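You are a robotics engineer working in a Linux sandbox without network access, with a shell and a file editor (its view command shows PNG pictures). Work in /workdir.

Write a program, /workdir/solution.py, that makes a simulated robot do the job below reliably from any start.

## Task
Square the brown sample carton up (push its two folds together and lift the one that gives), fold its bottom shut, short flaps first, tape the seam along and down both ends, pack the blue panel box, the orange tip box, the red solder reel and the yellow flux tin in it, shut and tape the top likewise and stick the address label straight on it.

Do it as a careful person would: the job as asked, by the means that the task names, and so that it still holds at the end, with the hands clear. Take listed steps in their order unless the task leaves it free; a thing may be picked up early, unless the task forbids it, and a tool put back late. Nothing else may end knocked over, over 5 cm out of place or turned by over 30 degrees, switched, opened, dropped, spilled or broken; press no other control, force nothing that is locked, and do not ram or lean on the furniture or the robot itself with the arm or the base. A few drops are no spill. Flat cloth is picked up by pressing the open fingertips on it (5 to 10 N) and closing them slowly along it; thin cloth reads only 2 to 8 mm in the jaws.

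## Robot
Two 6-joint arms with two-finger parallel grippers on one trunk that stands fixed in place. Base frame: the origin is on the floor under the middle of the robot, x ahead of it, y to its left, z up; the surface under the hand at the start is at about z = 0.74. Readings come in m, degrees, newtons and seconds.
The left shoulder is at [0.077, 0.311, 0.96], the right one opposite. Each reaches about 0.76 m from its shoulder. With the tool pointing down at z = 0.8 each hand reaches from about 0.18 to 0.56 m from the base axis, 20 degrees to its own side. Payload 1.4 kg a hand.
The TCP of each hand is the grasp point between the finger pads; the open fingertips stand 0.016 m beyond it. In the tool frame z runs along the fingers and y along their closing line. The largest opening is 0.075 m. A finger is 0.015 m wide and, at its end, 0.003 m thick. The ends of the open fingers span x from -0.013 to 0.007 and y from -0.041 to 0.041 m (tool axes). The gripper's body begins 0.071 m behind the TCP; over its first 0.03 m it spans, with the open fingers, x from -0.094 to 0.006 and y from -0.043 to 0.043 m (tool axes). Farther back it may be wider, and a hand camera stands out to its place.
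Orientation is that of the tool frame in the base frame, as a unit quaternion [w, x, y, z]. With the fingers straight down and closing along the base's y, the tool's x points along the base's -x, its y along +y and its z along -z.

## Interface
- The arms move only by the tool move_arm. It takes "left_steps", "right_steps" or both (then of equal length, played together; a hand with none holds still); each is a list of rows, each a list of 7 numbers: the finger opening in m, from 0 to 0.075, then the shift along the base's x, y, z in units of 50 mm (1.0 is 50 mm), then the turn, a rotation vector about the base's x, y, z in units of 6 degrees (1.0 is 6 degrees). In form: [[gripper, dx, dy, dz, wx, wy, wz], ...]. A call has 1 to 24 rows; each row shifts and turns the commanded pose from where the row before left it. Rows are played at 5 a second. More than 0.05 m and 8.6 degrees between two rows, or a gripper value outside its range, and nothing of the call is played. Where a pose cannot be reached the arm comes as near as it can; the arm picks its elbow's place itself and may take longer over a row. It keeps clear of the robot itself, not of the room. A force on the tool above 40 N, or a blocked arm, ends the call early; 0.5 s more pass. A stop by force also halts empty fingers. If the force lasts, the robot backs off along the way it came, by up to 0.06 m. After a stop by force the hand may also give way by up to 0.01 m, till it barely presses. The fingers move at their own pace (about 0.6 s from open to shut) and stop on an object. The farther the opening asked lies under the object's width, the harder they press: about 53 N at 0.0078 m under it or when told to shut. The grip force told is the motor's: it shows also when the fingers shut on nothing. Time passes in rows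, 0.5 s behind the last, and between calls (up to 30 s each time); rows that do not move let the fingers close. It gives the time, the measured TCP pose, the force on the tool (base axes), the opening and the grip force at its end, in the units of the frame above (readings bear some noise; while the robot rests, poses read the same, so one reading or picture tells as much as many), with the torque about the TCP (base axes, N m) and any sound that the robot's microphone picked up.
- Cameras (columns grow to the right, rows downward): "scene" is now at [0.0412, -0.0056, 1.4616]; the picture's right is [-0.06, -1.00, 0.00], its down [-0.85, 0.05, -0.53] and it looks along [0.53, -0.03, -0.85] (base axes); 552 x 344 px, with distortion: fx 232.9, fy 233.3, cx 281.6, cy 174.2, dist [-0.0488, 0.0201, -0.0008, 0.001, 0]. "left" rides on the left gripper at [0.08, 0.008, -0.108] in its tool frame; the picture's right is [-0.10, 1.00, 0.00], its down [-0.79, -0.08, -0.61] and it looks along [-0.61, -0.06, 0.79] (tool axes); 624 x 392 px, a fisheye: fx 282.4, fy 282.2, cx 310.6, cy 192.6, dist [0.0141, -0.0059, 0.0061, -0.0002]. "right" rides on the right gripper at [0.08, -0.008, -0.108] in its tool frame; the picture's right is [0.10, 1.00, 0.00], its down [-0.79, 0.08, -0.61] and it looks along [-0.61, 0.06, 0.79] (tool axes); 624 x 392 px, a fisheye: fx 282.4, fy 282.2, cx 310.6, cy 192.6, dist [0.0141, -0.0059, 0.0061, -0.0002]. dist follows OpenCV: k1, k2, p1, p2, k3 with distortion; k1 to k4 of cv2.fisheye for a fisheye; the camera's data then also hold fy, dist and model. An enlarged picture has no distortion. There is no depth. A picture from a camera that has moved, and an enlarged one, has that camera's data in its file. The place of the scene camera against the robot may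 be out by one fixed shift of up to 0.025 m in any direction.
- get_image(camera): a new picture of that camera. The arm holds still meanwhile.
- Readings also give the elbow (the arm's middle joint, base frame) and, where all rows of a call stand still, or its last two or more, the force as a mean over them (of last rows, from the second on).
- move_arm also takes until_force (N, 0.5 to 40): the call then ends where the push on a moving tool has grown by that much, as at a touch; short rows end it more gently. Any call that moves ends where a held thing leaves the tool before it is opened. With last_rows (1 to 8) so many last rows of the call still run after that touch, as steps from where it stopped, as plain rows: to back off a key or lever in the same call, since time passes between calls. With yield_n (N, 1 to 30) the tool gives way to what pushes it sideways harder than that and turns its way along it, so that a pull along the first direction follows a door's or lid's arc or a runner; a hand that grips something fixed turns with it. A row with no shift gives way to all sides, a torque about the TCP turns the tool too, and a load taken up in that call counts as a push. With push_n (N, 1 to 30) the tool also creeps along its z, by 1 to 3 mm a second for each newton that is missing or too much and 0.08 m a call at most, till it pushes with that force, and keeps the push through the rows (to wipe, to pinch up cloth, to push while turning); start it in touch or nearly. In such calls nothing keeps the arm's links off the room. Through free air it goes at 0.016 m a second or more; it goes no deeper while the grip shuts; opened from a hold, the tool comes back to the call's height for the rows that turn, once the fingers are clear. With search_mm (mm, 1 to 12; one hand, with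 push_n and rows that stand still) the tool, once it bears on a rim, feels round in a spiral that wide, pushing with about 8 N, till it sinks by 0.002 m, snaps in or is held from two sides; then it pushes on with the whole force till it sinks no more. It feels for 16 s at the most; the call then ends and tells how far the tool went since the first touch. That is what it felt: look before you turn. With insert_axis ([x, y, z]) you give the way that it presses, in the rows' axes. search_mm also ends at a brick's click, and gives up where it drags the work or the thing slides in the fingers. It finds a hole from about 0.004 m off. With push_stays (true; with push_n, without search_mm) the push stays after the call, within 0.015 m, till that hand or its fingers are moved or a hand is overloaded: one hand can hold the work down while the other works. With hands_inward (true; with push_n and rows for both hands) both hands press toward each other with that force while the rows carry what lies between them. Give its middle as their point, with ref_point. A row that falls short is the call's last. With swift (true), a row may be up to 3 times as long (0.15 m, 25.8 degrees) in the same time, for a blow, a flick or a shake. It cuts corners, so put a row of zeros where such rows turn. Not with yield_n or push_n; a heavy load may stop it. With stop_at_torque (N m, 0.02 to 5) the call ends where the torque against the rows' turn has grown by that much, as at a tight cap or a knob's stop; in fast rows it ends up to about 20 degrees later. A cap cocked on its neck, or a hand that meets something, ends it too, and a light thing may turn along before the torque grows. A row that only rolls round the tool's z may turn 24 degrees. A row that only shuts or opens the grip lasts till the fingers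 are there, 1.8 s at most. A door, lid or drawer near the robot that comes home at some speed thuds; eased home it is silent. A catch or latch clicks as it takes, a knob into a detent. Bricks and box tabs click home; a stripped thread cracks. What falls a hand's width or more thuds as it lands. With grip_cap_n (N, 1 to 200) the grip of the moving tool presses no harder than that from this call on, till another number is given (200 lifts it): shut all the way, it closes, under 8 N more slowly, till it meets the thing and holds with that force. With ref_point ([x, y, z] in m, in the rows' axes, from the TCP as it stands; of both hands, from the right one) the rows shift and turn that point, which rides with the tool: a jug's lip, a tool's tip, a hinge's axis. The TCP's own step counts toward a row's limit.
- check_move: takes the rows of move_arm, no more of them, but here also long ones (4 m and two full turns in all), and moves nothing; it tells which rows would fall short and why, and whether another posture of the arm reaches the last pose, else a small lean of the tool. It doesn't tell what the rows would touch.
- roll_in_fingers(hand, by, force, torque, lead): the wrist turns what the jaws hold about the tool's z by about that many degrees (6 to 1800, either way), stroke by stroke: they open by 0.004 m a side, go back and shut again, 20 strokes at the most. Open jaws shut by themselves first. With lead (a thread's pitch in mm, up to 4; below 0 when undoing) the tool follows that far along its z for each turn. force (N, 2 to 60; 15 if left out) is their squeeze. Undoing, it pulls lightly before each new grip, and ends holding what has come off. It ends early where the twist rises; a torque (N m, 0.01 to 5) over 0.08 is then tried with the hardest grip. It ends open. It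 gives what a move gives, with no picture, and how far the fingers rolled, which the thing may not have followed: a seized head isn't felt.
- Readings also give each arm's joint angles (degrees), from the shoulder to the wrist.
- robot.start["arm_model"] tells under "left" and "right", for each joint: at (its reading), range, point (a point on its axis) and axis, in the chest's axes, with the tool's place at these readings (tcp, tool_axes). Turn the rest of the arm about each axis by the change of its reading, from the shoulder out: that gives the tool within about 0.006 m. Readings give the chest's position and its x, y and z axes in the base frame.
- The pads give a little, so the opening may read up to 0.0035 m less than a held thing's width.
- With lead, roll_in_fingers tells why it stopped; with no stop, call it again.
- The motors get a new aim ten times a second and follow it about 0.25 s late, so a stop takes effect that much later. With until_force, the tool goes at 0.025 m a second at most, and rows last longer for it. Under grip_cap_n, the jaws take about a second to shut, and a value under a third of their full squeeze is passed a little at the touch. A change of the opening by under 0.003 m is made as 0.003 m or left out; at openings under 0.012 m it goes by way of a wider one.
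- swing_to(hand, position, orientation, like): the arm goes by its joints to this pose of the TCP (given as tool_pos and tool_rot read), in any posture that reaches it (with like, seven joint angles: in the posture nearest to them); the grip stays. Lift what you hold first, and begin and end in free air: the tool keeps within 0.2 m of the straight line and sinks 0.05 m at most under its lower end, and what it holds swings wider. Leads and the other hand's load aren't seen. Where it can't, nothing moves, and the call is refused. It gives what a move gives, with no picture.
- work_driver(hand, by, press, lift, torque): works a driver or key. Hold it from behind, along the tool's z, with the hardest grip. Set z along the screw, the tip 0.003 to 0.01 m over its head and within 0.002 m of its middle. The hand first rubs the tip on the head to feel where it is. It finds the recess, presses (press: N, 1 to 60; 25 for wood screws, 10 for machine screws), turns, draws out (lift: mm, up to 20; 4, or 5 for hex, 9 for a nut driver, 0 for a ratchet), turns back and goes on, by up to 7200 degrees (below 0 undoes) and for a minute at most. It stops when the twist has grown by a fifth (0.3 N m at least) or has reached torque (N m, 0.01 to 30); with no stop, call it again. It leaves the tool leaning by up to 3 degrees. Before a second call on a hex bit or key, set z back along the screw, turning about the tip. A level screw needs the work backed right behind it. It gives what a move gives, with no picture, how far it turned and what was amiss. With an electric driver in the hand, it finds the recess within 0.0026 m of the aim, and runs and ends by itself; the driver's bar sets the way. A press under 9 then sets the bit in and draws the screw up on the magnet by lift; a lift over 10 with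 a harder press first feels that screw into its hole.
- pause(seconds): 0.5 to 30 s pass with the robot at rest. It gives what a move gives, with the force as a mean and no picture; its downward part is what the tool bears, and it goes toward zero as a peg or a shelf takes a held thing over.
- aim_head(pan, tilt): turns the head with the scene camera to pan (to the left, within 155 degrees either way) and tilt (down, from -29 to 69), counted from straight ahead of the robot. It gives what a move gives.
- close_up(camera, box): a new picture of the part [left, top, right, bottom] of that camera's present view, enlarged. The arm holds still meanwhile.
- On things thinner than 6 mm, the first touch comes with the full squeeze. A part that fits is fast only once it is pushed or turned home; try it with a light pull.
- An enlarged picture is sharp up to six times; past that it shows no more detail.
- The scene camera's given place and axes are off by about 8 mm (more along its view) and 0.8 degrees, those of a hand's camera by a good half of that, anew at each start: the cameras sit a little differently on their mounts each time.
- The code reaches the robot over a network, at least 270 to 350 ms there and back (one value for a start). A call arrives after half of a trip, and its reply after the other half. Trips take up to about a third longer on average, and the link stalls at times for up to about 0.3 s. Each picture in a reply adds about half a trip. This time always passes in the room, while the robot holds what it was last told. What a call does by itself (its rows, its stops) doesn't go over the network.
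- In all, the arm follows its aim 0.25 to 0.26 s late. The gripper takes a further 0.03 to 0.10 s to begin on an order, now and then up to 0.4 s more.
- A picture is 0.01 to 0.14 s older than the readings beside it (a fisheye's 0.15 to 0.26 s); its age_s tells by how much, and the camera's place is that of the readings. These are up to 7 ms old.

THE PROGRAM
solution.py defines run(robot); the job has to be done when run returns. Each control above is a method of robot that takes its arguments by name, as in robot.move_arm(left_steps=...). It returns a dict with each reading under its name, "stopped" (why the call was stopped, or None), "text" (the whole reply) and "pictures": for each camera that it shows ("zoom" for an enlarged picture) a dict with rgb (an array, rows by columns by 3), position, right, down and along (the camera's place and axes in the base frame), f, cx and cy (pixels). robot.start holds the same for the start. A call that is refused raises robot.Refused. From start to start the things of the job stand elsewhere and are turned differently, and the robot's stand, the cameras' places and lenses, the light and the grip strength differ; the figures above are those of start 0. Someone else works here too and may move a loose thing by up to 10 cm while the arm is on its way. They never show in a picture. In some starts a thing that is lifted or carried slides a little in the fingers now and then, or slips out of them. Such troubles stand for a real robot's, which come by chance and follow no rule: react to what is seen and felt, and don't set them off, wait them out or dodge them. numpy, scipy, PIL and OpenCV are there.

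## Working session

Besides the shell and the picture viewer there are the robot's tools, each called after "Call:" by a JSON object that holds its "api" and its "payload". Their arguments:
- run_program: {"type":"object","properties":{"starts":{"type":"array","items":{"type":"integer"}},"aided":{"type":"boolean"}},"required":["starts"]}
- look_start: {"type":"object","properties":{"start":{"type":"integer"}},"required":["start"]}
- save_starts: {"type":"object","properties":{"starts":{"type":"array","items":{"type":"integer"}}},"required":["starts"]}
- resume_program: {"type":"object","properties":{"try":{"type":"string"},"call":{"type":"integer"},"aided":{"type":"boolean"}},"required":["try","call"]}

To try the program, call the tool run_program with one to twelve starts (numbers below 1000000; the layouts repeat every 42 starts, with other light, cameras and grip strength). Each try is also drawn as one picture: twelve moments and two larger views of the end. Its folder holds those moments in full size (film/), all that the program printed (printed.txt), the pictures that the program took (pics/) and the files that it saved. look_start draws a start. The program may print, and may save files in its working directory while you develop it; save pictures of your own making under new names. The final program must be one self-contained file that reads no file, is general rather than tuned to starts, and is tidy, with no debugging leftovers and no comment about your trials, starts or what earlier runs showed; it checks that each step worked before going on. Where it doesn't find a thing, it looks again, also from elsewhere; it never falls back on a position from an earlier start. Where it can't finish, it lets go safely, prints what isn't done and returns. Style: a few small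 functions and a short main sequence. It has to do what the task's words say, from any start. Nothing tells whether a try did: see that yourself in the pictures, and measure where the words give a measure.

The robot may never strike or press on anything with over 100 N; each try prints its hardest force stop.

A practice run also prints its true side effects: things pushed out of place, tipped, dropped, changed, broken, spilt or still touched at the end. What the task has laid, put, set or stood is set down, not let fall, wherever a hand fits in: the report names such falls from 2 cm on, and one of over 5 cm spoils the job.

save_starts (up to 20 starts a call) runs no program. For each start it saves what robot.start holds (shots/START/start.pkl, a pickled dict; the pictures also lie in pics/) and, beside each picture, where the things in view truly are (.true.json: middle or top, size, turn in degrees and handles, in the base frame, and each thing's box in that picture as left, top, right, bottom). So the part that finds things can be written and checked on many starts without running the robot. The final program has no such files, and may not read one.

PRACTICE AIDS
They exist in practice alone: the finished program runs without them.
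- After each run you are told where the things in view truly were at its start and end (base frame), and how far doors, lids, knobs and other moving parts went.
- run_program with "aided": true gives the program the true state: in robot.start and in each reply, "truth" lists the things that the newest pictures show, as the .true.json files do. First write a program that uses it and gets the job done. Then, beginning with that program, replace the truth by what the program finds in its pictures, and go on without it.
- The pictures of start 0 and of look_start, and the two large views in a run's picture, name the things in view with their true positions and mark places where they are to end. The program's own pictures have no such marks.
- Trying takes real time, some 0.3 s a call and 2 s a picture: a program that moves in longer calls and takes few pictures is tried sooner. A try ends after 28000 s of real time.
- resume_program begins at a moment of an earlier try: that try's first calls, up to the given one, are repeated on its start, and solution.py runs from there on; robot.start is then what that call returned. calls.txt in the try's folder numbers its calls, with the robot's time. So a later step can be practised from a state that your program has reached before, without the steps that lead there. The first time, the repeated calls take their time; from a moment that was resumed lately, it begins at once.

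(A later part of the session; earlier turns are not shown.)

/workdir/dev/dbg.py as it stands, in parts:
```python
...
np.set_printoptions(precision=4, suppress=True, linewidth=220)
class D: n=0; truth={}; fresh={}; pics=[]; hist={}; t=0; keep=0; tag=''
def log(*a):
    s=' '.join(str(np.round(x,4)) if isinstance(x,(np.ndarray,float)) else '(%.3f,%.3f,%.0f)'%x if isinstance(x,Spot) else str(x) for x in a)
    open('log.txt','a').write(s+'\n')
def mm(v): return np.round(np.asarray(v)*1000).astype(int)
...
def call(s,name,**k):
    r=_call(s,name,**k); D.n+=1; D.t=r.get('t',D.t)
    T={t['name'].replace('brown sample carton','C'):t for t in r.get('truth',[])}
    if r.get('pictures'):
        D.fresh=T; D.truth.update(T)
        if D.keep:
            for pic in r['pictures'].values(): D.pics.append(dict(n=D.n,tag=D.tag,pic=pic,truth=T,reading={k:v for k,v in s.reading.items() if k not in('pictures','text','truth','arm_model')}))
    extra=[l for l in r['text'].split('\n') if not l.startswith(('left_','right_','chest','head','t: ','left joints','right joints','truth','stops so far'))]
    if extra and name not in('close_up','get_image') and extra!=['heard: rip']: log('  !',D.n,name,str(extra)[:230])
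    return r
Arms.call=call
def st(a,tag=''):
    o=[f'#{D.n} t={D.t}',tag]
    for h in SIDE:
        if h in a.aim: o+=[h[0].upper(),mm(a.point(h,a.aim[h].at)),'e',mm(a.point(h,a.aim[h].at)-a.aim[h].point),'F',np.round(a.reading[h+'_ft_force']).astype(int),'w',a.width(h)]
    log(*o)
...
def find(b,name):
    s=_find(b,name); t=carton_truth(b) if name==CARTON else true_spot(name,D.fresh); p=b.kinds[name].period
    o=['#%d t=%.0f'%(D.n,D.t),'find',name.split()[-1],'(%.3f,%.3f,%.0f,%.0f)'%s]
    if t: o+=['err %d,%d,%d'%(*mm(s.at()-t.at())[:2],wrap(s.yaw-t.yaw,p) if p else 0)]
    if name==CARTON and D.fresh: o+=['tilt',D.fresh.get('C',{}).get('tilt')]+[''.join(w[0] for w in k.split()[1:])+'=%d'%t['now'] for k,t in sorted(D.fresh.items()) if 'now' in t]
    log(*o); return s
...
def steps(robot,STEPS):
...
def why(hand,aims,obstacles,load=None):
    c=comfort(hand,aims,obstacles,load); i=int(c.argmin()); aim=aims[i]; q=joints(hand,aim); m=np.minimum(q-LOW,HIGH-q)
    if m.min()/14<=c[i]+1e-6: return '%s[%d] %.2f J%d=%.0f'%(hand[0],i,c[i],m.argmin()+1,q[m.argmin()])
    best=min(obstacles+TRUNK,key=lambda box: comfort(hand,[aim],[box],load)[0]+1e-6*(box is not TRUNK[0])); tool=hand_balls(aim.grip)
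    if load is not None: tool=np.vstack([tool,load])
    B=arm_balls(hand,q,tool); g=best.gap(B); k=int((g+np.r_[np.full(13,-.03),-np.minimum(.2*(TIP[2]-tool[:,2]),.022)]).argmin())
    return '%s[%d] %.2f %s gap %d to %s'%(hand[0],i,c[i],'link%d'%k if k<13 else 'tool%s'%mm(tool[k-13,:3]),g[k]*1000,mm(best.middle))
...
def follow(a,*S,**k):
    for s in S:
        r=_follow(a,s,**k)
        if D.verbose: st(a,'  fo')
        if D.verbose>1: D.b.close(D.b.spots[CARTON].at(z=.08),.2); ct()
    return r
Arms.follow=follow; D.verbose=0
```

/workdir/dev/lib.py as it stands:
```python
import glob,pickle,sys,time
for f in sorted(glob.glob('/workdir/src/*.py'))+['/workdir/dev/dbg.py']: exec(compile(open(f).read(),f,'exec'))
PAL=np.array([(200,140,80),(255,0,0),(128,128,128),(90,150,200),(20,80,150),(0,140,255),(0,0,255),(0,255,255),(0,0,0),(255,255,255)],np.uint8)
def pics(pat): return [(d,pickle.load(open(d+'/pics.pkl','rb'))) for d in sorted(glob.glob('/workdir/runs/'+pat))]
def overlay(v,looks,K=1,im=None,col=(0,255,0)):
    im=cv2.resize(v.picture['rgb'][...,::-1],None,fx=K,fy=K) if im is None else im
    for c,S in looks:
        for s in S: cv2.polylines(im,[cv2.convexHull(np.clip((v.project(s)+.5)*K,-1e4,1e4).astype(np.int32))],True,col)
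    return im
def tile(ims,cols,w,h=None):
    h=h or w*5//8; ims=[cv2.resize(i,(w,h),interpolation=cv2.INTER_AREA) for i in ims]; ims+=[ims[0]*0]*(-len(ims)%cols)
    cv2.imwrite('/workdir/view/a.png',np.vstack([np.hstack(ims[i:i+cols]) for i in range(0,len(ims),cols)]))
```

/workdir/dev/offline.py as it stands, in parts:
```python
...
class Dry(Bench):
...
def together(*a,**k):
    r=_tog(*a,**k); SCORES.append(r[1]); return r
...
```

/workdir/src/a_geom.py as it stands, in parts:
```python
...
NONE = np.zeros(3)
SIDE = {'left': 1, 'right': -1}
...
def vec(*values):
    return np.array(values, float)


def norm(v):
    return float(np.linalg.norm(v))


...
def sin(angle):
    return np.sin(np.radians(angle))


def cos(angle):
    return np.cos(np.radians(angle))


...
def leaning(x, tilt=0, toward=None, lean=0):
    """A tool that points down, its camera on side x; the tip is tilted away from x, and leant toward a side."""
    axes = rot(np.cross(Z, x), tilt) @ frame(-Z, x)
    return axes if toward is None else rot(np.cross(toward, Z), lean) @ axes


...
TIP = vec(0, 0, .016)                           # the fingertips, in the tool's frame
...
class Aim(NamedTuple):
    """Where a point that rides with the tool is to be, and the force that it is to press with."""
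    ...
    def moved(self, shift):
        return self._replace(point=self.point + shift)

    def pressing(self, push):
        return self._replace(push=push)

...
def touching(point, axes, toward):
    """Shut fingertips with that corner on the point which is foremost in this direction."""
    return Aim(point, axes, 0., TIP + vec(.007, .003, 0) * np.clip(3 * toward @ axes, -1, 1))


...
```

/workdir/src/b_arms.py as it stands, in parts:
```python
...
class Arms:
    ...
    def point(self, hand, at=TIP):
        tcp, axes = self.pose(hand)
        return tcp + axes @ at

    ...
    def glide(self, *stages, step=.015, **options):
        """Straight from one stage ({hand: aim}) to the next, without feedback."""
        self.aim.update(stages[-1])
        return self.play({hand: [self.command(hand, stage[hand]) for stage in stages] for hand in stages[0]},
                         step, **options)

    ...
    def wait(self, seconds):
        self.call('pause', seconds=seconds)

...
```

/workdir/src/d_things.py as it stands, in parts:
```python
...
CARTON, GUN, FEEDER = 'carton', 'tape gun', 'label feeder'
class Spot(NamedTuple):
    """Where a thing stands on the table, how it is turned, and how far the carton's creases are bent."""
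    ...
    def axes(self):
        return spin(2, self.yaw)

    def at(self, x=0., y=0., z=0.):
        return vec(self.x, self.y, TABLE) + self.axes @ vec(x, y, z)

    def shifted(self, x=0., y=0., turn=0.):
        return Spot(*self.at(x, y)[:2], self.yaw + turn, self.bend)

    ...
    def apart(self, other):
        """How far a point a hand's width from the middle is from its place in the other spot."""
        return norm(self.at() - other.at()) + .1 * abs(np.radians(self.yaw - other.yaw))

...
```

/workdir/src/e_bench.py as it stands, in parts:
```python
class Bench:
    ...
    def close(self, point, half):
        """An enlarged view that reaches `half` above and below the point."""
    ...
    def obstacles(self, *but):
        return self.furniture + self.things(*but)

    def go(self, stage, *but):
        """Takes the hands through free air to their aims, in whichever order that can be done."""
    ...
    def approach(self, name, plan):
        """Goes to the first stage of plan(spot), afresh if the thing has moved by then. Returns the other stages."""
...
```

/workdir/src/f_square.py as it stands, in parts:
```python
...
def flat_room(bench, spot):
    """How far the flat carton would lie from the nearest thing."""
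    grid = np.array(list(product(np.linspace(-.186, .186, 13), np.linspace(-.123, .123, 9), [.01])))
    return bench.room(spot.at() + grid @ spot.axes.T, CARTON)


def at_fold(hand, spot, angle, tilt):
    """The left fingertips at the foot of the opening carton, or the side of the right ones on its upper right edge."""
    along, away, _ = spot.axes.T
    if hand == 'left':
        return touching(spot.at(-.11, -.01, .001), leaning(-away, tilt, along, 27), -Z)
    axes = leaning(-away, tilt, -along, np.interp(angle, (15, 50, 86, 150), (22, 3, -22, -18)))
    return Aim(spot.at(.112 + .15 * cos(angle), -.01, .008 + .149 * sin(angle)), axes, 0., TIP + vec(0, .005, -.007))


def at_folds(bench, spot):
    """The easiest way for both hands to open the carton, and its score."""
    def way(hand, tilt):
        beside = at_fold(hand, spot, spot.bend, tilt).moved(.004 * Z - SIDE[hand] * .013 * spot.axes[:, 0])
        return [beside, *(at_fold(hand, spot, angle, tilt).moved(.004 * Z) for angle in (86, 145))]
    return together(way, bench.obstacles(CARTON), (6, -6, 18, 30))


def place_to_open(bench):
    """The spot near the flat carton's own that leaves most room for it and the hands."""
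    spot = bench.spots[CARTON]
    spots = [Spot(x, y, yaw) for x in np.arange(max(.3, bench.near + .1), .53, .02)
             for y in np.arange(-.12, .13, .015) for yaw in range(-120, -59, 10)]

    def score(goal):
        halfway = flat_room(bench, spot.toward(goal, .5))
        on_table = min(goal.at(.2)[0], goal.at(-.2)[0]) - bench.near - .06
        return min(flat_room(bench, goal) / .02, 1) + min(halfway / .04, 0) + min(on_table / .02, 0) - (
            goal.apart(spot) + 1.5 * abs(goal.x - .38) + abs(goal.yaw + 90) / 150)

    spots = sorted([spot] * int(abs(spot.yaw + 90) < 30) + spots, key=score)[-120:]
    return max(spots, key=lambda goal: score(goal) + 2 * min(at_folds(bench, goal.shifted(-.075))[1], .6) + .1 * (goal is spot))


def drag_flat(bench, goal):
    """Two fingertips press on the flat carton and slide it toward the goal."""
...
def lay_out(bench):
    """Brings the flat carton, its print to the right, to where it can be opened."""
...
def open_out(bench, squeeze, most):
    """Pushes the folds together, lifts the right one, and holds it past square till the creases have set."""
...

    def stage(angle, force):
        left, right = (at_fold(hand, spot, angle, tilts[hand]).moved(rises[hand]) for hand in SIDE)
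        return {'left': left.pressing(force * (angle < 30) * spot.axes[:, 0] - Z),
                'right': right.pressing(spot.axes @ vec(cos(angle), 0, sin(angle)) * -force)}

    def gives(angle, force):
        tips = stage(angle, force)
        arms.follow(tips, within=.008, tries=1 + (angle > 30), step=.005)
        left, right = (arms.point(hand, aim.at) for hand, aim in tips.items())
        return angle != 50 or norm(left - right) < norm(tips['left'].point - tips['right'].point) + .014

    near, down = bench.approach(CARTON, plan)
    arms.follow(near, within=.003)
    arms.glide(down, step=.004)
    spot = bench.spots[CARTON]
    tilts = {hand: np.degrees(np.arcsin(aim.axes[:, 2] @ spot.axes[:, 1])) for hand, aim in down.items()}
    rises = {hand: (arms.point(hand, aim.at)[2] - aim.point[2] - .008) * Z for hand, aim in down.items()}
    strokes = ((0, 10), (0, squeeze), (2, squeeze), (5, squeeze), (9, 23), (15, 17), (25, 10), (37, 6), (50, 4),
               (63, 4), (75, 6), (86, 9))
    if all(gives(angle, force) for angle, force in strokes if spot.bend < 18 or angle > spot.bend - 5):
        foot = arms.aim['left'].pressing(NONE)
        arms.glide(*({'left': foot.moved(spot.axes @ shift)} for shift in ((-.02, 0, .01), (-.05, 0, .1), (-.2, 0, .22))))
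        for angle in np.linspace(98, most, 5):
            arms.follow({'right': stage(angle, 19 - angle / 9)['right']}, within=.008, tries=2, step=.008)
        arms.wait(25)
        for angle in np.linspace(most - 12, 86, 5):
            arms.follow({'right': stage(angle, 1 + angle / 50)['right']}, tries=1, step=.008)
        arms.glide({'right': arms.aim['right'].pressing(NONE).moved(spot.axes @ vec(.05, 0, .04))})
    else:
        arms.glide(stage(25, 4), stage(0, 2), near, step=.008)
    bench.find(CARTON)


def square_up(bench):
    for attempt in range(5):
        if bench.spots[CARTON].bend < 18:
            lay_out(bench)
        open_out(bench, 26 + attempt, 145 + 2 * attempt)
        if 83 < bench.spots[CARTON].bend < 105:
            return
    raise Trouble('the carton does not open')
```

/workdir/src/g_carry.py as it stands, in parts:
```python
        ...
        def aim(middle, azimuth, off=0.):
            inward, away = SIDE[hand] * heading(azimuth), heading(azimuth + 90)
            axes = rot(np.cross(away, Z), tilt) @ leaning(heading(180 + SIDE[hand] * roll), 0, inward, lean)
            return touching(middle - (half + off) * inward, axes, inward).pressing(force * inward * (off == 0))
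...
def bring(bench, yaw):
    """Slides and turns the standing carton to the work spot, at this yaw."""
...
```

```bash
cd /workdir && dev/lg 050 survey 200 | grep -v " find " ; dev/lg 050 survey 200 | grep " find " | tail -2
```

```text
runs/050_start19
== survey call 30 t=47
 ! 41 move_arm ['stopped in row 3 (left hand): the force on the tool passed its limit at 40 N (the readings are from after the stop)']
TRIAL 27 22 20 2 2.0 [0 9] 2.0 [2 4]
TRIAL 14 22 20 2 2.0 [-19 19] 2.0 [-18 16]
TRIAL 8 22 20 2 2.1 [-18 17] 2.1 [-15 14]
TRIAL 14 10 20 2 2.0 [0 3] 2.0 [2 1]
TRIAL 8 4 20 2 2.0 [0 0] 2.0 [0 -3]
TRIAL 27 10 20 2 2.0 [1 3] 2.0 [0 1]
 ! 131 move_arm ['the left forearm leant on something, up to 34 N', 'stopped in row 3 (left hand): the arm was blocked']
 ! 132 move_arm ['the left forearm leant on something, up to 14 N']
 ! 133 swing_to ['the left forearm leant on something, up to 11 N']
 ! 134 move_arm ['the left forearm leant on something, up to 9 N']
 ! 135 move_arm ['the left forearm leant on something, up to 12 N', 'stopped in row 3 (left hand): the arm was blocked']
 ! 136 move_arm ['the left forearm leant on something, up to 24 N', 'stopped in row 4 (left hand): the arm was blocked']
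 ! 137 move_arm ['the left forearm leant on something, up to 27 N']
 ! 138 move_arm ['the left forearm leant on something, up to 31 N', 'stopped in row 4 (left hand): the arm was blocked (forearm on something outside)']
 ! 139 move_arm ['the left forearm leant on something, up to 9 N']
 ! 140 move_arm ['the left forearm leant on something, up to 4 N']
TRIAL 27 22 20 5 2.0 [-2 -3] 2.0 [0 5]
 ! 146 move_arm ['the left forearm leant on something, up to 34 N', 'hardest press of base, trunk or arm so far: 32 N']
 ! 148 move_arm ['the left forearm leant on something, up to 20 N', 'hardest press of base, trunk or arm so far: 32 N']
 ! 149 swing_to ['hardest press of base, trunk or arm so far: 32 N']
 ! 150 move_arm ['hardest press of base, trunk or arm so far: 32 N']
 ! 151 swing_to ['hardest press of base, trunk or arm so far: 32 N']
 ! 152 move_arm ['hardest press of base, trunk or arm so far: 32 N']
 ! 153 move_arm ['hardest press of base, trunk or arm so far: 32 N']
 ! 154 move_arm ['hardest press of base, trunk or arm so far: 32 N']
 ! 155 move_arm ['hardest press of base, trunk or arm so far: 32 N']
 ! 156 move_arm ['hardest press of base, trunk or arm so far: 32 N']
 ! 157 move_arm ['hardest press of base, trunk or arm so far: 32 N']
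 ! 158 move_arm ['hardest press of base, trunk or arm so far: 32 N']
 ! 159 move_arm ['hardest press of base, trunk or arm so far: 32 N']
 ! 161 move_arm ['hardest press of base, trunk or arm so far: 32 N']
TRIAL 14 10 14 2 2.1 [-1 7] 2.1 [1 8]
 ! 163 move_arm ['hardest press of base, trunk or arm so far: 32 N']
 ! 165 move_arm ['the left forearm leant on something, up to 11 N', 'hardest press of base, trunk or arm so far: 32 N', 'stopped in row 6 (left hand): the arm was blocked
 ! 166 move_arm ['the left forearm leant on something, up to 15 N', 'hardest press of base, trunk or arm so far: 32 N']
 ! 167 swing_to ['the left forearm leant on something, up to 13 N', 'hardest press of base, trunk or arm so far: 32 N']
 ! 168 move_arm ['the left forearm leant on something, up to 13 N', 'hardest press of base, trunk or arm so far: 32 N']
 ! 169 move_arm ['the left forearm leant on something, up to 17 N', 'hardest press of base, trunk or arm so far: 32 N', 'stopped in row 3 (left hand): the arm was blocked
 ! 170 move_arm ['the left forearm leant on something, up to 25 N', 'hardest press of base, trunk or arm so far: 32 N', 'stopped in row 12 (left hand): the arm was blocke
 ! 171 move_arm ['the left forearm leant on something, up to 38 N', 'hardest press of base, trunk or arm so far: 32 N', 'stopped in row 13 (left hand): the arm was blocke
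 ! 172 move_arm ['the left forearm leant on something, up to 19 N', 'hardest press of base, trunk or arm so far: 32 N']
 ! 173 move_arm ['the left forearm leant on something, up to 29 N', 'hardest press of base, trunk or arm so far: 32 N', 'stopped in row 13 (right hand): the arm was block
 ! 174 move_arm ['the left forearm leant on something, up to 19 N', 'hardest press of base, trunk or arm so far: 32 N']
 ! 175 move_arm ['the left forearm leant on something, up to 15 N', 'hardest press of base, trunk or arm so far: 32 N', 'stopped in row 6 (right hand): the arm was blocke
 ! 176 move_arm ['the left forearm leant on something, up to 10 N', 'hardest press of base, trunk or arm so far: 32 N']
 ! 177 move_arm ['the left forearm leant on something, up to 8 N', 'hardest press of base, trunk or arm so far: 32 N']
 ! 178 move_arm ['the left forearm leant on something, up to 6 N', 'hardest press of base, trunk or arm so far: 32 N']
 ! 179 move_arm ['the left forearm leant on something, up to 7 N', 'hardest press of base, trunk or arm so far: 32 N']
 ! 181 move_arm ['the left forearm leant on something, up to 7 N', 'hardest press of base, trunk or arm so far: 32 N']
TRIAL 27 10 14 2 2.0 [3 1] 2.0 [2 2]
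 ! 183 move_arm ["right hand out of reach, approached as far as the arm can: row 4 (row 4: the arm can't take that pose from this posture; short by 0.011 m and 2.0 degree
 ! 185 move_arm ['the left forearm leant on something, up to 23 N', 'hardest press of base, trunk or arm so far: 32 N', 'stopped in row 1 (left hand): the arm was blocked
 ! 186 move_arm ['the left forearm leant on something, up to 14 N', 'hardest press of base, trunk or arm so far: 32 N', 'stopped in row 1 (left hand): the arm was blocked
 ! 187 move_arm ['the left forearm leant on something, up to 13 N', 'hardest press of base, trunk or arm so far: 32 N']
 ! 188 swing_to ['the left forearm leant on something, up to 8 N', 'hardest press of base, trunk or arm so far: 32 N']
 ! 189 move_arm ['the left forearm leant on something, up to 8 N', 'hardest press of base, trunk or arm so far: 32 N']
 ! 190 swing_to ['the left forearm leant on something, up to 7 N', 'hardest press of base, trunk or arm so far: 32 N']
 ! 191 move_arm ['the left forearm leant on something, up to 14 N', 'hardest press of base, trunk or arm so far: 32 N']
 ! 192 move_arm ['the left forearm leant on something, up to 31 N', 'hardest press of base, trunk or arm so far: 32 N', 'stopped in row 2 (left hand): the arm was blocked
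 ! 193 move_arm ['the left forearm leant on something, up to 37 N', 'hardest press of base, trunk or arm so far: 33 N', 'stopped in row 5 (left hand): the arm was blocked
 ! 194 move_arm ['the left forearm leant on something, up to 32 N', 'hardest press of base, trunk or arm so far: 33 N', 'stopped in row 14 (left hand): the arm was blocke
 ! 195 move_arm ['the left forearm leant on something, up to 13 N', 'hardest press of base, trunk or arm so far: 33 N']
 ! 196 move_arm ['the left forearm leant on something, up to 8 N', 'hardest press of base, trunk or arm so far: 33 N']
 ! 197 move_arm ['hardest press of base, trunk or arm so far: 33 N']
 ! 198 move_arm ['hardest press of base, trunk or arm so far: 33 N']
 ! 200 move_arm ['hardest press of base, trunk or arm so far: 33 N']
TRIAL 27 22 26 2 2.0 [1 0] 2.0 [-1 -5]
 ! 202 move_arm ['the left forearm leant on something, up to 24 N', 'hardest press of base, trunk or arm so far: 33 N', 'stopped in row 16 (left hand): the arm was blocke
 ! 204 move_arm ['the left forearm leant on something, up to 27 N', 'hardest press of base, trunk or arm so far: 33 N']
 ! 205 swing_to ['the left forearm leant on something, up to 29 N', 'hardest press of base, trunk or arm so far: 33 N']
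 ! 206 move_arm ['the left forearm leant on something, up to 26 N', 'hardest press of base, trunk or arm so far: 33 N']
 ! 207 swing_to ['the left forearm leant on something, up to 25 N', 'hardest press of base, trunk or arm so far: 33 N']
 ! 208 move_arm ['the left forearm leant on something, up to 33 N', 'hardest press of base, trunk or arm so far: 33 N']
 ! 209 move_arm ['the left forearm leant on something, up to 39 N', 'hardest press of base, trunk or arm so far: 39 N', 'stopped in row 8 (left hand): the arm was blocked
 ! 210 move_arm ['the left forearm leant on something, up to 43 N', 'hardest press of base, trunk or arm so far: 42 N', 'stopped in row 11 (left hand): the arm was blocke
 ! 211 move_arm ['the left forearm leant on something, up to 41 N', 'hardest press of base, trunk or arm so far: 42 N', 'stopped in row 24 (left hand): the arm was blocke
 ! 212 move_arm ['the left forearm leant on something, up to 39 N', 'hardest press of base, trunk or arm so far: 42 N', 'stopped in row 22 (left hand): the arm was blocke
 ! 213 move_arm ['the left forearm leant on something, up to 32 N', 'hardest press of base, trunk or arm so far: 42 N']
 ! 214 move_arm ['the left forearm leant on something, up to 34 N', 'hardest press of base, trunk or arm so far: 42 N', 'stopped in row 6 (left hand): the arm was blocked
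 ! 215 move_arm ['the left forearm leant on something, up to 22 N', 'hardest press of base, trunk or arm so far: 42 N']
 ! 216 move_arm ['the left forearm leant on something, up to 29 N', 'hardest press of base, trunk or arm so far: 42 N', 'stopped in row 7 (right hand): the force on the t
 ! 217 move_arm ['the left forearm leant on something, up to 23 N', 'hardest press of base, trunk or arm so far: 42 N']
 ! 218 move_arm ['the left forearm leant on something, up to 21 N', 'hardest press of base, trunk or arm so far: 42 N', 'stopped in row 3 (right hand): the force on the t
 ! 220 move_arm ['the left forearm leant on something, up to 17 N', 'hardest press of base, trunk or arm so far: 42 N', 'stopped in row 24 (right hand): the force on the 
TRIAL 14 22 26 2 2.0 [6 -4] 2.0 [3 0]
 ! 222 move_arm ['the left forearm leant on something, up to 38 N', 'hardest press of base, trunk or arm so far: 42 N', 'stopped in row 17 (left hand): the force on the t
 ! 224 move_arm ['the left forearm leant on something, up to 45 N', 'hardest press of base, trunk or arm so far: 45 N', 'stopped in row 5 (left hand): the arm was blocked
 ! 225 move_arm ['the left forearm leant on something, up to 42 N', 'hardest press of base, trunk or arm so far: 45 N', 'stopped in row 4 (left hand): the arm was blocked
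 ! 226 move_arm ['the left forearm leant on something, up to 45 N', 'hardest press of base, trunk or arm so far: 45 N', 'stopped in row 4 (left hand): the arm was blocked
 b.go(S(.04)); a.follow(S(.012),within=.003); a.glide(S(-.008),step=.004)
 self.arms.travel(hand, aim, self.obstacles(*but))
<run_path>.Trouble: the left arm was stopped on its way
real 446 sim 470 calls 226
#203 t=404 find carton (0.291,0.473,-75,4) err 1,7,0 tilt 0 lw=2
#223 t=463 find carton (0.273,0.480,-79,4) err 1,6,0 tilt 0 lw=2
```

```bash
cd /workdir && sed -n '36,60p' runs/050_start19/calls.txt | cut -c1-200; dev/lg 050 survey 200 | grep " find " | head -14; python3 - <<'EOF'
s=open('dev/dbg.py').read()
s=s.replace("'truth','stops so far')","'truth','stops so far','hardest press')")
s=s.replace("log('  !',D.n,name,str(extra)[:230])","D.warn+=1; D.warn<40 and log('  !',D.n,name,str(extra).replace('; the commanded pose is now the measured one','').replace(' (the readings are from after the stop)','').replace(', approached as far as the arm can','')[:200])").replace("class D: n=0;","class D: n=0; warn=0;")
open('dev/dbg.py','w').write(s)
EOF
```

```text
36 71.2 s move_arm
37 71.6 s close_up
38 74.9 s close_up
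39 77.3 s move_arm
40 79.2 s move_arm
41 81.0 s move_arm
42 82.7 s move_arm
43 84.0 s move_arm
44 86.1 s move_arm
45 89.6 s move_arm
46 91.9 s move_arm
47 94.5 s move_arm
48 96.0 s move_arm
49 96.4 s close_up
50 98.3 s move_arm
51 98.7 s close_up
52 102.2 s move_arm
53 102.6 s close_up
54 104.1 s move_arm
55 105.2 s swing_to
56 106.7 s move_arm
57 107.8 s swing_to
58 109.5 s move_arm
59 110.7 s move_arm
60 111.8 s move_arm
#31 t=47 find carton (0.321,0.010,-86,0) err 2,-1,0 tilt 0 lw=2
#34 t=62 find carton (0.321,0.010,-86,0) err 2,-1,0 tilt 0 lw=2
#37 t=71 find carton (0.398,0.060,-87,0) err 2,1,0 tilt 0 lw=2
#38 t=71 find carton (0.399,0.133,-86,-9) err 6,-1,1 tilt 0 lw=2
#53 t=102 find carton (0.400,0.174,-85,-8) err 6,0,1 tilt 0 lw=2
#70 t=130 find carton (0.400,0.173,-84,-8) err 6,-1,2 tilt 0 lw=2
#85 t=154 find carton (0.400,0.173,-84,-8) err 6,0,1 tilt 0 lw=2
#100 t=182 find carton (0.417,0.228,-85,-8) err 7,3,1 tilt 0 lw=2
#115 t=214 find carton (0.398,0.306,-82,3) err 1,7,0 tilt 0 lw=2
#130 t=248 find carton (0.368,0.389,-78,4) err 1,7,0 tilt 0 lw=2
#147 t=280 find carton (0.353,0.379,-76,4) err 1,7,0 tilt 0 lw=2
#164 t=310 find carton (0.341,0.395,-74,4) err 1,7,0 tilt 0 lw=2
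#184 t=363 find carton (0.335,0.390,-76,4) err 1,5,0 tilt 0 lw=2
#203 t=404 find carton (0.291,0.473,-75,4) err 1,7,0 tilt 0 lw=2
```

View /workdir/runs/050_start19/film.png

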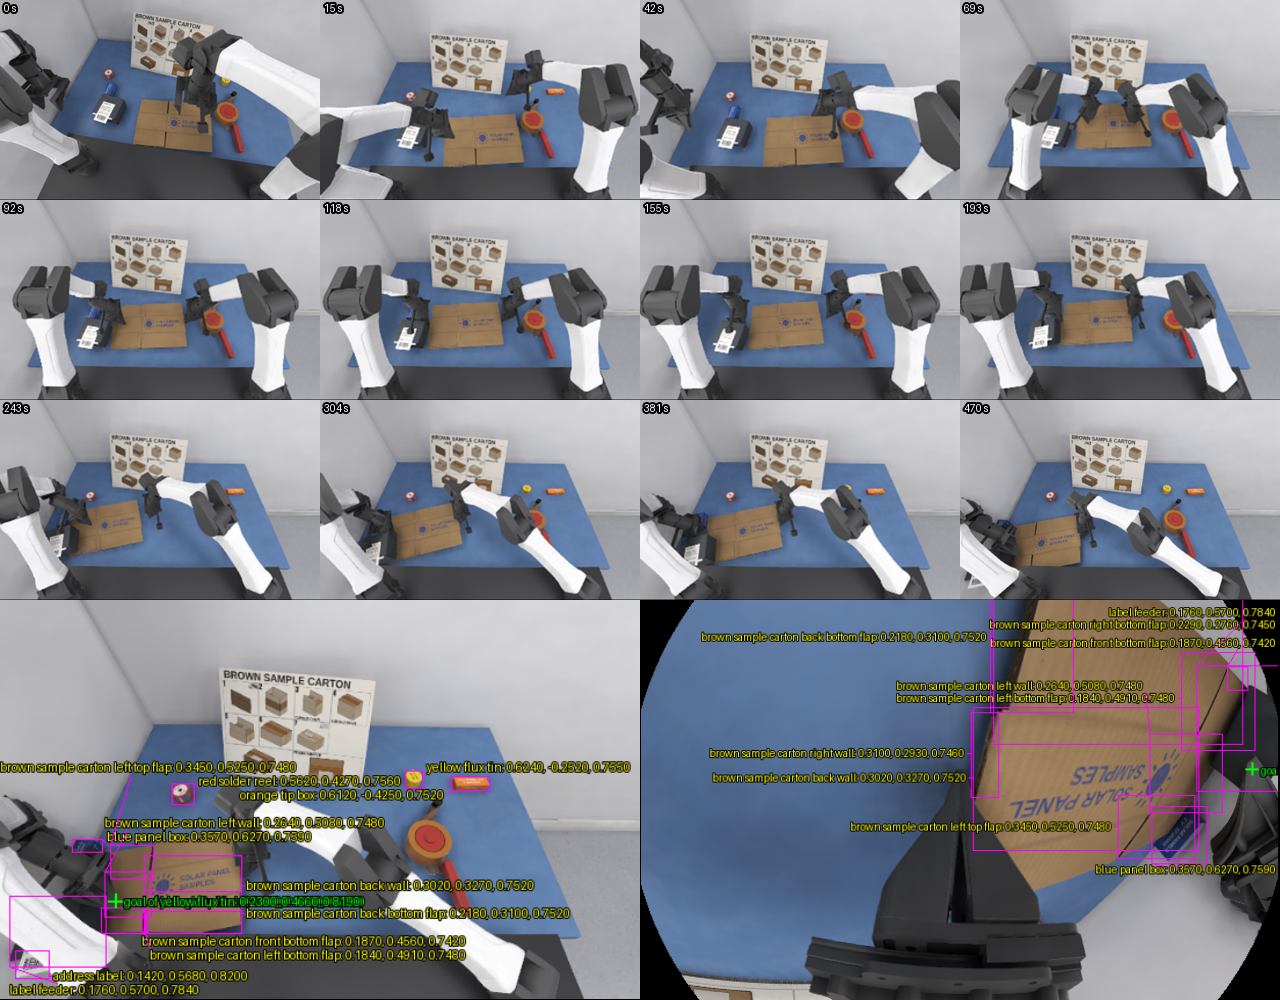

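```bash
cd /workdir && cat > dev/x4.py <<'EOF'
def trial(b):
    a=b.arms; goal=Spot(.38,-.03,-90); b.find(CARTON)
    for ll,lr,F,h in ((27,22,25,2),(14,22,25,2),(8,22,25,2),(14,10,25,2),(8,4,25,2),(27,10,25,2),(14,10,25,5),(14,10,31,2),(27,22,19,2),(27,10,19,2),(14,10,19,5),(20,0,19,0)):
        if b.spots[CARTON].apart(goal)>.025: drag_flat(b,goal)
        spot=b.find(CARTON); along,away,_=spot.axes.T
        L=touching(spot.at(-.186,-.01,.001),leaning(-away,6,along,ll),-Z); R=touching(spot.at(.186,-.01,.001),leaning(-away,6,-along,lr),-Z)
        S=lambda z: {'left':L.moved(z*Z-.014*along),'right':R.moved(z*Z+.014*along)}
        b.go(S(.04)); a.follow(S(.012),within=.003); a.glide(S(-.008),step=.004)
        L2=L.moved((a.point('left',L.at)[2]-L.point[2]-.001)*Z); R2=R.moved((a.point('right',R.at)[2]-R.point[2]+h/1000)*Z); o=[]
        for z,f in ((0,8),(0,16),(0,F),(.005,F),(.013,F),(.023,F*.9)):
            a.follow({'left':L2.pressing(f*along-Z),'right':R2.moved(z*Z).pressing(-f*along)},tries=1,step=.005)
            d=norm(a.point('left',L.at)-a.point('right',R.at))
            if z>.01 or (z==0 and f==F): b.close(spot.at(.07),.15); o+=['|',D.fresh.get('C left wall',{}).get('now'),np.round([a.reading[k+'_ft_force']@along for k in SIDE]).astype(int),mm(d),mm([a.point('left',L.at)[2]-.74,a.point('right',R.at)[2]-.74])]
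            if d<.35: o+=['SLIP',f]; break
        log('TRIAL',ll,lr,F,h,*o)
        a.glide({'left':L2.pressing(2*along),'right':R2.pressing(-2*along)},S(.004),S(.04))
def run(robot):
    steps(robot,[('trial',trial)])
EOF
dev/res 050_start19 survey dev/x4.py
```

```text
runs/050_start19 call 30
12:51:59
```

Call:
{"api": "resume_program", "payload": {"try": "050_start19", "call": 30, "aided": true}}

```text
start 19: the program ran to its end; ended at 385 s after 189 calls; force stops 0; side effects: so gun was pushed out of place; picture: runs/051_start19/film.png
truly, at the start (base frame, m): brown sample carton middle [0.315, 0.086, 0.742], turned -87.0 degrees; blue panel box middle [0.452, 0.382, 0.759], turned -2.0 degrees; brown sample carton inside top [0.273, 0.083, 0.818], turned -87.0 degrees; orange tip box middle [0.612, -0.425, 0.752], turned -87.0 degrees; red solder reel middle [0.562, 0.427, 0.756], turned -39.0 degrees; yellow flux tin middle [0.624, -0.252, 0.755], turned 19.0 degrees; address label middle [0.296, 0.338, 0.815], turned -98.0 degrees; brown sample carton back bottom flap middle [0.238, -0.069, 0.751], turned to 0.0 degrees (shut 90.0, open 0.0); brown sample carton back wall middle [0.324, -0.064, 0.751], turned to 178.0 degrees (shut 90.0, open 0.0); label feeder middle [0.329, 0.334, 0.777], turned -98.0 degrees; brown sample carton front bottom flap middle [0.229, 0.081, 0.742], turned to 0.0 degrees (shut 90.0, open 0.0); brown sample carton back top flap middle [0.41, -0.058, 0.751], turned to 0.0 degrees (shut 90.0, open 0.0); brown sample carton left bottom flap middle [0.231, 0.116, 0.748], turned to 0.0 degrees (shut 90.0, open 0.0); brown sample carton left wall middle [0.313, 0.121, 0.748], turned to 2.0 degrees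 (shut 90.0, open 0.0); brown sample carton front top flap middle [0.401, 0.091, 0.742], turned to 0.0 degrees (shut 90.0, open 0.0); brown sample carton left top flap middle [0.395, 0.126, 0.748], turned to 0.0 degrees (shut 90.0, open 0.0)
truly, at the end (base frame, m): brown sample carton middle [0.383, 0.068, 0.742], turned -89.0 degrees; blue panel box middle [0.452, 0.382, 0.759], turned -2.0 degrees; brown sample carton inside top [0.341, 0.067, 0.819], turned -89.0 degrees; orange tip box middle [0.612, -0.425, 0.752], turned -87.0 degrees; red solder reel middle [0.562, 0.427, 0.756], turned -39.0 degrees; yellow flux tin middle [0.624, -0.252, 0.755], turned 19.0 degrees; address label middle [0.296, 0.338, 0.815], turned -98.0 degrees; brown sample carton right wall middle [0.386, -0.117, 0.744], turned to 2.0 degrees (shut 90.0, open 0.0); brown sample carton left wall middle [0.383, 0.103, 0.748], turned to 2.0 degrees (shut 90.0, open 0.0); label feeder middle [0.329, 0.334, 0.777], turned -98.0 degrees; brown sample carton left bottom flap middle [0.3, 0.102, 0.748], turned to 0.0 degrees (shut 90.0, open 0.0); brown sample carton right bottom flap middle [0.304, -0.118, 0.744], turned to -0.1 degrees (shut 90.0, open 0.0); red tape gun middle [0.372, -0.355, 0.769], turned -6.0 degrees; brown sample carton back wall middle [0.386, -0.082, 0.751], turned to 178.0 degrees (shut 90.0, open 0.0); brown sample carton left top flap middle [0.465, 0.104, 0.748], turned to 0.0 degrees (shut 90.0, open 0.0); brown sample carton back bottom flap middle [0.299, -0.083, 0.751], turned to 0.3 degrees (shut 90.0, open 0.0)
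truly, parts that move: brown sample carton back bottom flap turns from 90 (shut) to 0 (open) degrees: 0 at the start, 0 to 0.3 on the way, 0.3 at the end; brown sample carton back wall turns from 90 (shut) to 0 (open) degrees: 178 at the start, 177.3 to 178 on the way, 178 at the end; brown sample carton front bottom flap turns from 90 (shut) to 0 (open) degrees: 0 at the start, 0 to 0.2 on the way, 0.1 at the end; brown sample carton back top flap turns from 90 (shut) to 0 (open) degrees: 0 at the start, 0 to 0.3 on the way, 0.3 at the end; brown sample carton left bottom flap turns from 90 (shut) to 0 (open) degrees: 0 at the start, 0 to 0 on the way, 0 at the end; brown sample carton left wall turns from 90 (shut) to 0 (open) degrees: 2 at the start, 2 to 2.7 on the way, 2 at the end; brown sample carton front top flap turns from 90 (shut) to 0 (open) degrees: 0 at the start, 0 to 0.1 on the way, 0 at the end; brown sample carton left top flap turns from 90 (shut) to 0 (open) degrees: 0 at the start, 0 to 0 on the way, 0 at the end
```

```bash
cd /workdir && dev/lg 051 - 200 | grep -v " find "
```

```text
runs/051_start19
TRIAL 27 22 25 2 SLIP 8
TRIAL 14 22 25 2 SLIP 8
 low comfort drag_flat 0.23
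 low comfort drag_flat -1.85
TRIAL 8 22 25 2 | 2.0 [-20 21] 349 [7 7] SLIP 25
TRIAL 14 10 25 2 | 2.0 [-23 20] 351 [7 3] | 2.0 [-21 18] 352 [7 15] | 2.0 [-19 14] 354 [6 25]
TRIAL 8 4 25 2 | 2.1 [-20 21] 350 [6 3] | 2.1 [-19 18] 352 [5 14] | 2.1 [-16 15] 353 [5 26]
TRIAL 27 10 25 2 | 2.0 [-24 22] 357 [9 3] | 2.0 [-23 20] 358 [8 14] | 2.0 [-20 15] 360 [8 26]
TRIAL 14 10 25 5 | 2.0 [-23 22] 352 [7 7] | 2.0 [-22 19] 354 [6 17] | 2.0 [-20 17] 356 [5 30]
TRIAL 14 10 31 2 | 2.7 [-27 28] 350 [7 4] SLIP 31
TRIAL 27 22 19 2 | 2.0 [-17 17] 360 [7 5] | 2.0 [-17 13] 361 [7 14] | 2.0 [-16 9] 363 [6 25]
TRIAL 27 10 19 2 | 2.0 [-17 18] 361 [8 1] | 2.0 [-16 17] 361 [7 14] | 2.0 [-14 16] 362 [7 26]
TRIAL 14 10 19 5 | 2.0 [-17 16] 357 [6 5] | 2.0 [-15 14] 358 [6 19] | 2.0 [-12 11] 359 [5 27]
TRIAL 20 0 19 0 | 2.0 [-17 19] 360 [7 0] | 2.0 [-16 16] 361 [6 11] | 2.0 [-14 14] 362 [6 23]
== trial call 219 t=385
real 275 sim 385 calls 219
```

```bash
cd /workdir && python3 - <<'EOF'
s=open('src/f_square.py').read()
i=s.index('def at_fold('); j=s.index('def place_to_open')
s=s[:i]+'''def at_fold(hand, spot, angle, tilt):
    """The left fingertips at the foot of the opening carton, or the right ones at its upper right edge.

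    The carton slides to the right as it opens, to leave room for its walls to lean over.
    """
    spot = spot.shifted(np.interp(angle, (25, 100), (0, .1)) - np.interp(spot.bend, (25, 100), (0, .1)))
    along, away, _ = spot.axes.T
    if hand == 'left':
        axes = leaning(-away, tilt, along, np.interp(angle, (50, 75, 112), (13, 24, 50)))
        return touching(spot.at(-.111, -.01, np.interp(angle, (50, 75), (0, .008))), axes, -Z)
    axes = leaning(-away, tilt, -along, np.interp(angle, (15, 75, 110, 150), (10, -5, -5, 10)))
    return Aim(spot.at(.112 + .15 * cos(angle), -.01, .008 + .148 * sin(angle)), axes, 0., TIP + vec(0, .005, -.007))


def at_folds(bench, spot):
    """The easiest way for both hands to open the carton, and its score."""
    def way(hand, tilt):
        beside = at_fold(hand, spot, spot.bend, tilt).moved(-SIDE[hand] * .013 * spot.axes[:, 0])
        angles = (75, 100, 112) if hand == 'left' else (75, 110, 145)
        return [aim.moved(.004 * Z) for aim in (beside, *(at_fold(hand, spot, angle, tilt) for angle in angles))]
    return together(way, bench.obstacles(CARTON), (6, -6, 18, 30))


'''+s[j:]
i=s.index("    def stage(angle, force):"); j=s.index("def square_up")
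s=s[:i]+'''    def stage(angle, force):
        left, right = (at_fold(hand, spot, angle, tilts[hand]).moved(rises[hand]) for hand in SIDE)
        return {'left': left.pressing(force * (angle < 30) * spot.axes[:, 0] - (angle < 60) * Z),
                'right': right.pressing(spot.axes @ vec(cos(angle), 0, sin(angle)) * -force)}

    def gives(angle, force):
        tips = stage(angle, force)
        arms.follow(tips, within=.008, tries=1 + (angle > 30), step=.005)
        apart = norm(np.subtract(*(arms.point(hand, aim.at) for hand, aim in tips.items())))
        return -.04 < apart - norm(tips['left'].point - tips['right'].point) < .012 + .02 * (angle > 50)

    near, down = bench.approach(CARTON, plan)
    arms.follow(near, within=.003)
    arms.glide(down, step=.004)
    spot = bench.spots[CARTON]
    tilts = {hand: np.degrees(np.arcsin(aim.axes[:, 2] @ spot.axes[:, 1])) for hand, aim in down.items()}
    rises = {hand: (arms.point(hand, aim.at)[2] - aim.point[2] - .008) * Z for hand, aim in down.items()}
    strokes = ((0, 9), (0, 20), (0, squeeze), (2, squeeze + 1), (5, squeeze), (9, 26), (15, 18), (25, 10), (37, 6), (50, 4),
               (63, 3), (75, 3), (87, 3), (100, 3), (112, 3))
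    if all(gives(angle, force) for angle, force in strokes if spot.bend < 18 or angle > spot.bend - 5):
        foot = arms.aim['left']
        arms.glide(*({'left': foot.moved(spot.axes @ shift)} for shift in ((-.04, 0, .04), (-.13, 0, .12), (-.2, 0, .2))))
        for angle in np.linspace(120, most, 4):
            arms.follow({'right': stage(angle, 2.5)['right']}, within=.008, tries=2, step=.008)
        arms.wait(25)
        for angle in np.linspace(most - 12, 86, 5):
            arms.follow({'right': stage(angle, 1)['right']}, tries=1, step=.008)
        arms.glide({'right': arms.aim['right'].pressing(NONE).moved(spot.axes @ vec(.03, 0, .04))})
        bench.spots[CARTON] = spot.shifted(np.interp(spot.bend, (25, 100), (.1, 0)))
    else:
        arms.glide({hand: aim.pressing(NONE) for hand, aim in arms.aim.items()}, step=.008)
        arms.glide({hand: aim.moved(.01 * Z) for hand, aim in near.items()}, step=.008)
    bench.find(CARTON)


'''+s[j:]
s=s.replace("26 + attempt, 145","33 + attempt, 145")
s=s.replace("""    rises = {""","""    spot = spot._replace(bend=spot.bend * (spot.bend > 18))
    rises = {""").replace("if spot.bend < 18 or angle > spot.bend - 5)","if angle > spot.bend - 5)")
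open('src/f_square.py','w').write(s)
EOF
cat > /tmp/t.py <<'EOF'
exec(open('/workdir/dev/offline.py').read())
for n in range(20):
    b=Dry(n); s=b.spots[CARTON]; g=place_to_open(b); W,c=at_folds(b,g.shifted(-.075))
    print(n,F(s),F(g),mm(flat_room(b,g)),[int(np.degrees(np.arcsin(a.axes[:,2]@g.axes[:,1]))) for a in W[0].values()],[why(h,[s[h] for s in W],b.obstacles(CARTON)) for h in SIDE] if c<.55 else '')
EOF
python3 /tmp/t.py
cat > dev/x3.py <<'EOF'
def run(robot):
    D.keep=1; D.verbose=2
    def sq(b): lay_out(b); open_out(b,33,145)
    steps(robot,[('square',sq)])
EOF
dev/res 048_start0 survey dev/x3.py
```

```text
0 (0.39,-0.03,-84) (0.38,0.00,-100) 28 [-6, 18] 
1 (0.50,0.07,-92) (0.42,0.03,-90) 31 [29, 6] 
2 (0.46,-0.01,-108) (0.39,-0.01,-90) 32 [29, 18] 
3 (0.46,0.03,-90) (0.37,0.03,-90) 31 [29, 6] 
4 (0.51,-0.02,-90) (0.42,-0.03,-90) 21 [29, 18] 
5 (0.47,0.01,-92) (0.39,0.03,-90) 27 [29, 18] 
6 (0.27,-0.07,-111) (0.36,0.04,-100) 22 [-6, 18] ['l[3] 0.92 tool[  91    0 -122] gap 19 to [327 338 778]', 'r[0] 0.60 tool[  91    0 -122] gap 11 to [  0   0 800]']
7 (0.41,-0.07,-90) (0.32,-0.07,-90) 26 [18, 6] 
8 (0.29,0.07,-106) (0.38,0.08,-90) 25 [-6, 6] 
9 (0.41,-0.02,-90) (0.32,-0.03,-90) 21 [18, 6] 
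10 (0.46,-0.02,-90) (0.37,-0.03,-90) 21 [29, 18] 
11 (0.51,-0.02,-90) (0.42,-0.03,-90) 21 [29, 18] 
12 (0.42,-0.04,-100) (0.52,-0.01,-90) 4 [6, 18] 
13 (0.51,-0.01,-7) (0.38,0.04,-60) 33 [-6, 6] 
14 (0.43,-0.11,-79) (0.37,-0.12,-80) 0 [17, 29] 
15 (0.40,0.05,-64) (0.36,0.04,-90) 37 [6, 29] 
16 (0.40,0.02,-96) (0.40,0.06,-90) 18 [-6, 18] 
17 (0.46,0.03,-90) (0.37,0.03,-90) 31 [29, 6] 
18 (0.40,-0.08,-87) (0.32,-0.07,-90) 26 [18, 6] 
19 (0.32,0.01,-87) (0.32,0.01,-87) 67 [6, 6] 
runs/048_start0 call 30
12:59:38
```

```bash
cd /workdir && python3 - <<'EOF'
s=open('dev/dbg.py').read()
i=s.index("        if D.verbose: st(a,'  fo')"); j=s.index("    return r\nArms.follow")
s=s[:i]+'''        if D.verbose>1: D.b.close(D.b.spots[CARTON].at(z=.08),.2)
        if D.verbose:
            o=['#%d'%D.n]
            for h in s: o+=[h[0].upper(),mm(a.point(h,s[h].at)-s[h].point),np.round(a.reading[h+'_ft_force']).astype(int)]
            if D.verbose>1: o+=[mm(D.fresh.get('C',{}).get('centre',[0,0])[:2])]+[''.join(w[0] for w in k.split()[1:])+'=%d'%t['now'] for k,t in sorted(D.fresh.items()) if 'now' in t and abs(t['now'])>1.5]
            log(*o)
'''+s[j:]
open('dev/dbg.py','w').write(s)
EOF
cat > dev/x3.py <<'EOF'
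def run(robot):
    D.keep=1; D.verbose=2
    def sq(b): lay_out(b); open_out(b,33,145); D.verbose=0; assert 80<b.spots[CARTON].bend<105
    steps(robot,[('square',sq),('stand',stand_up),('bring',lambda b: bring(b,-90))])
EOF
dev/mk dev/dbg.py dev/x3.py
```

```text
12:59:48
```

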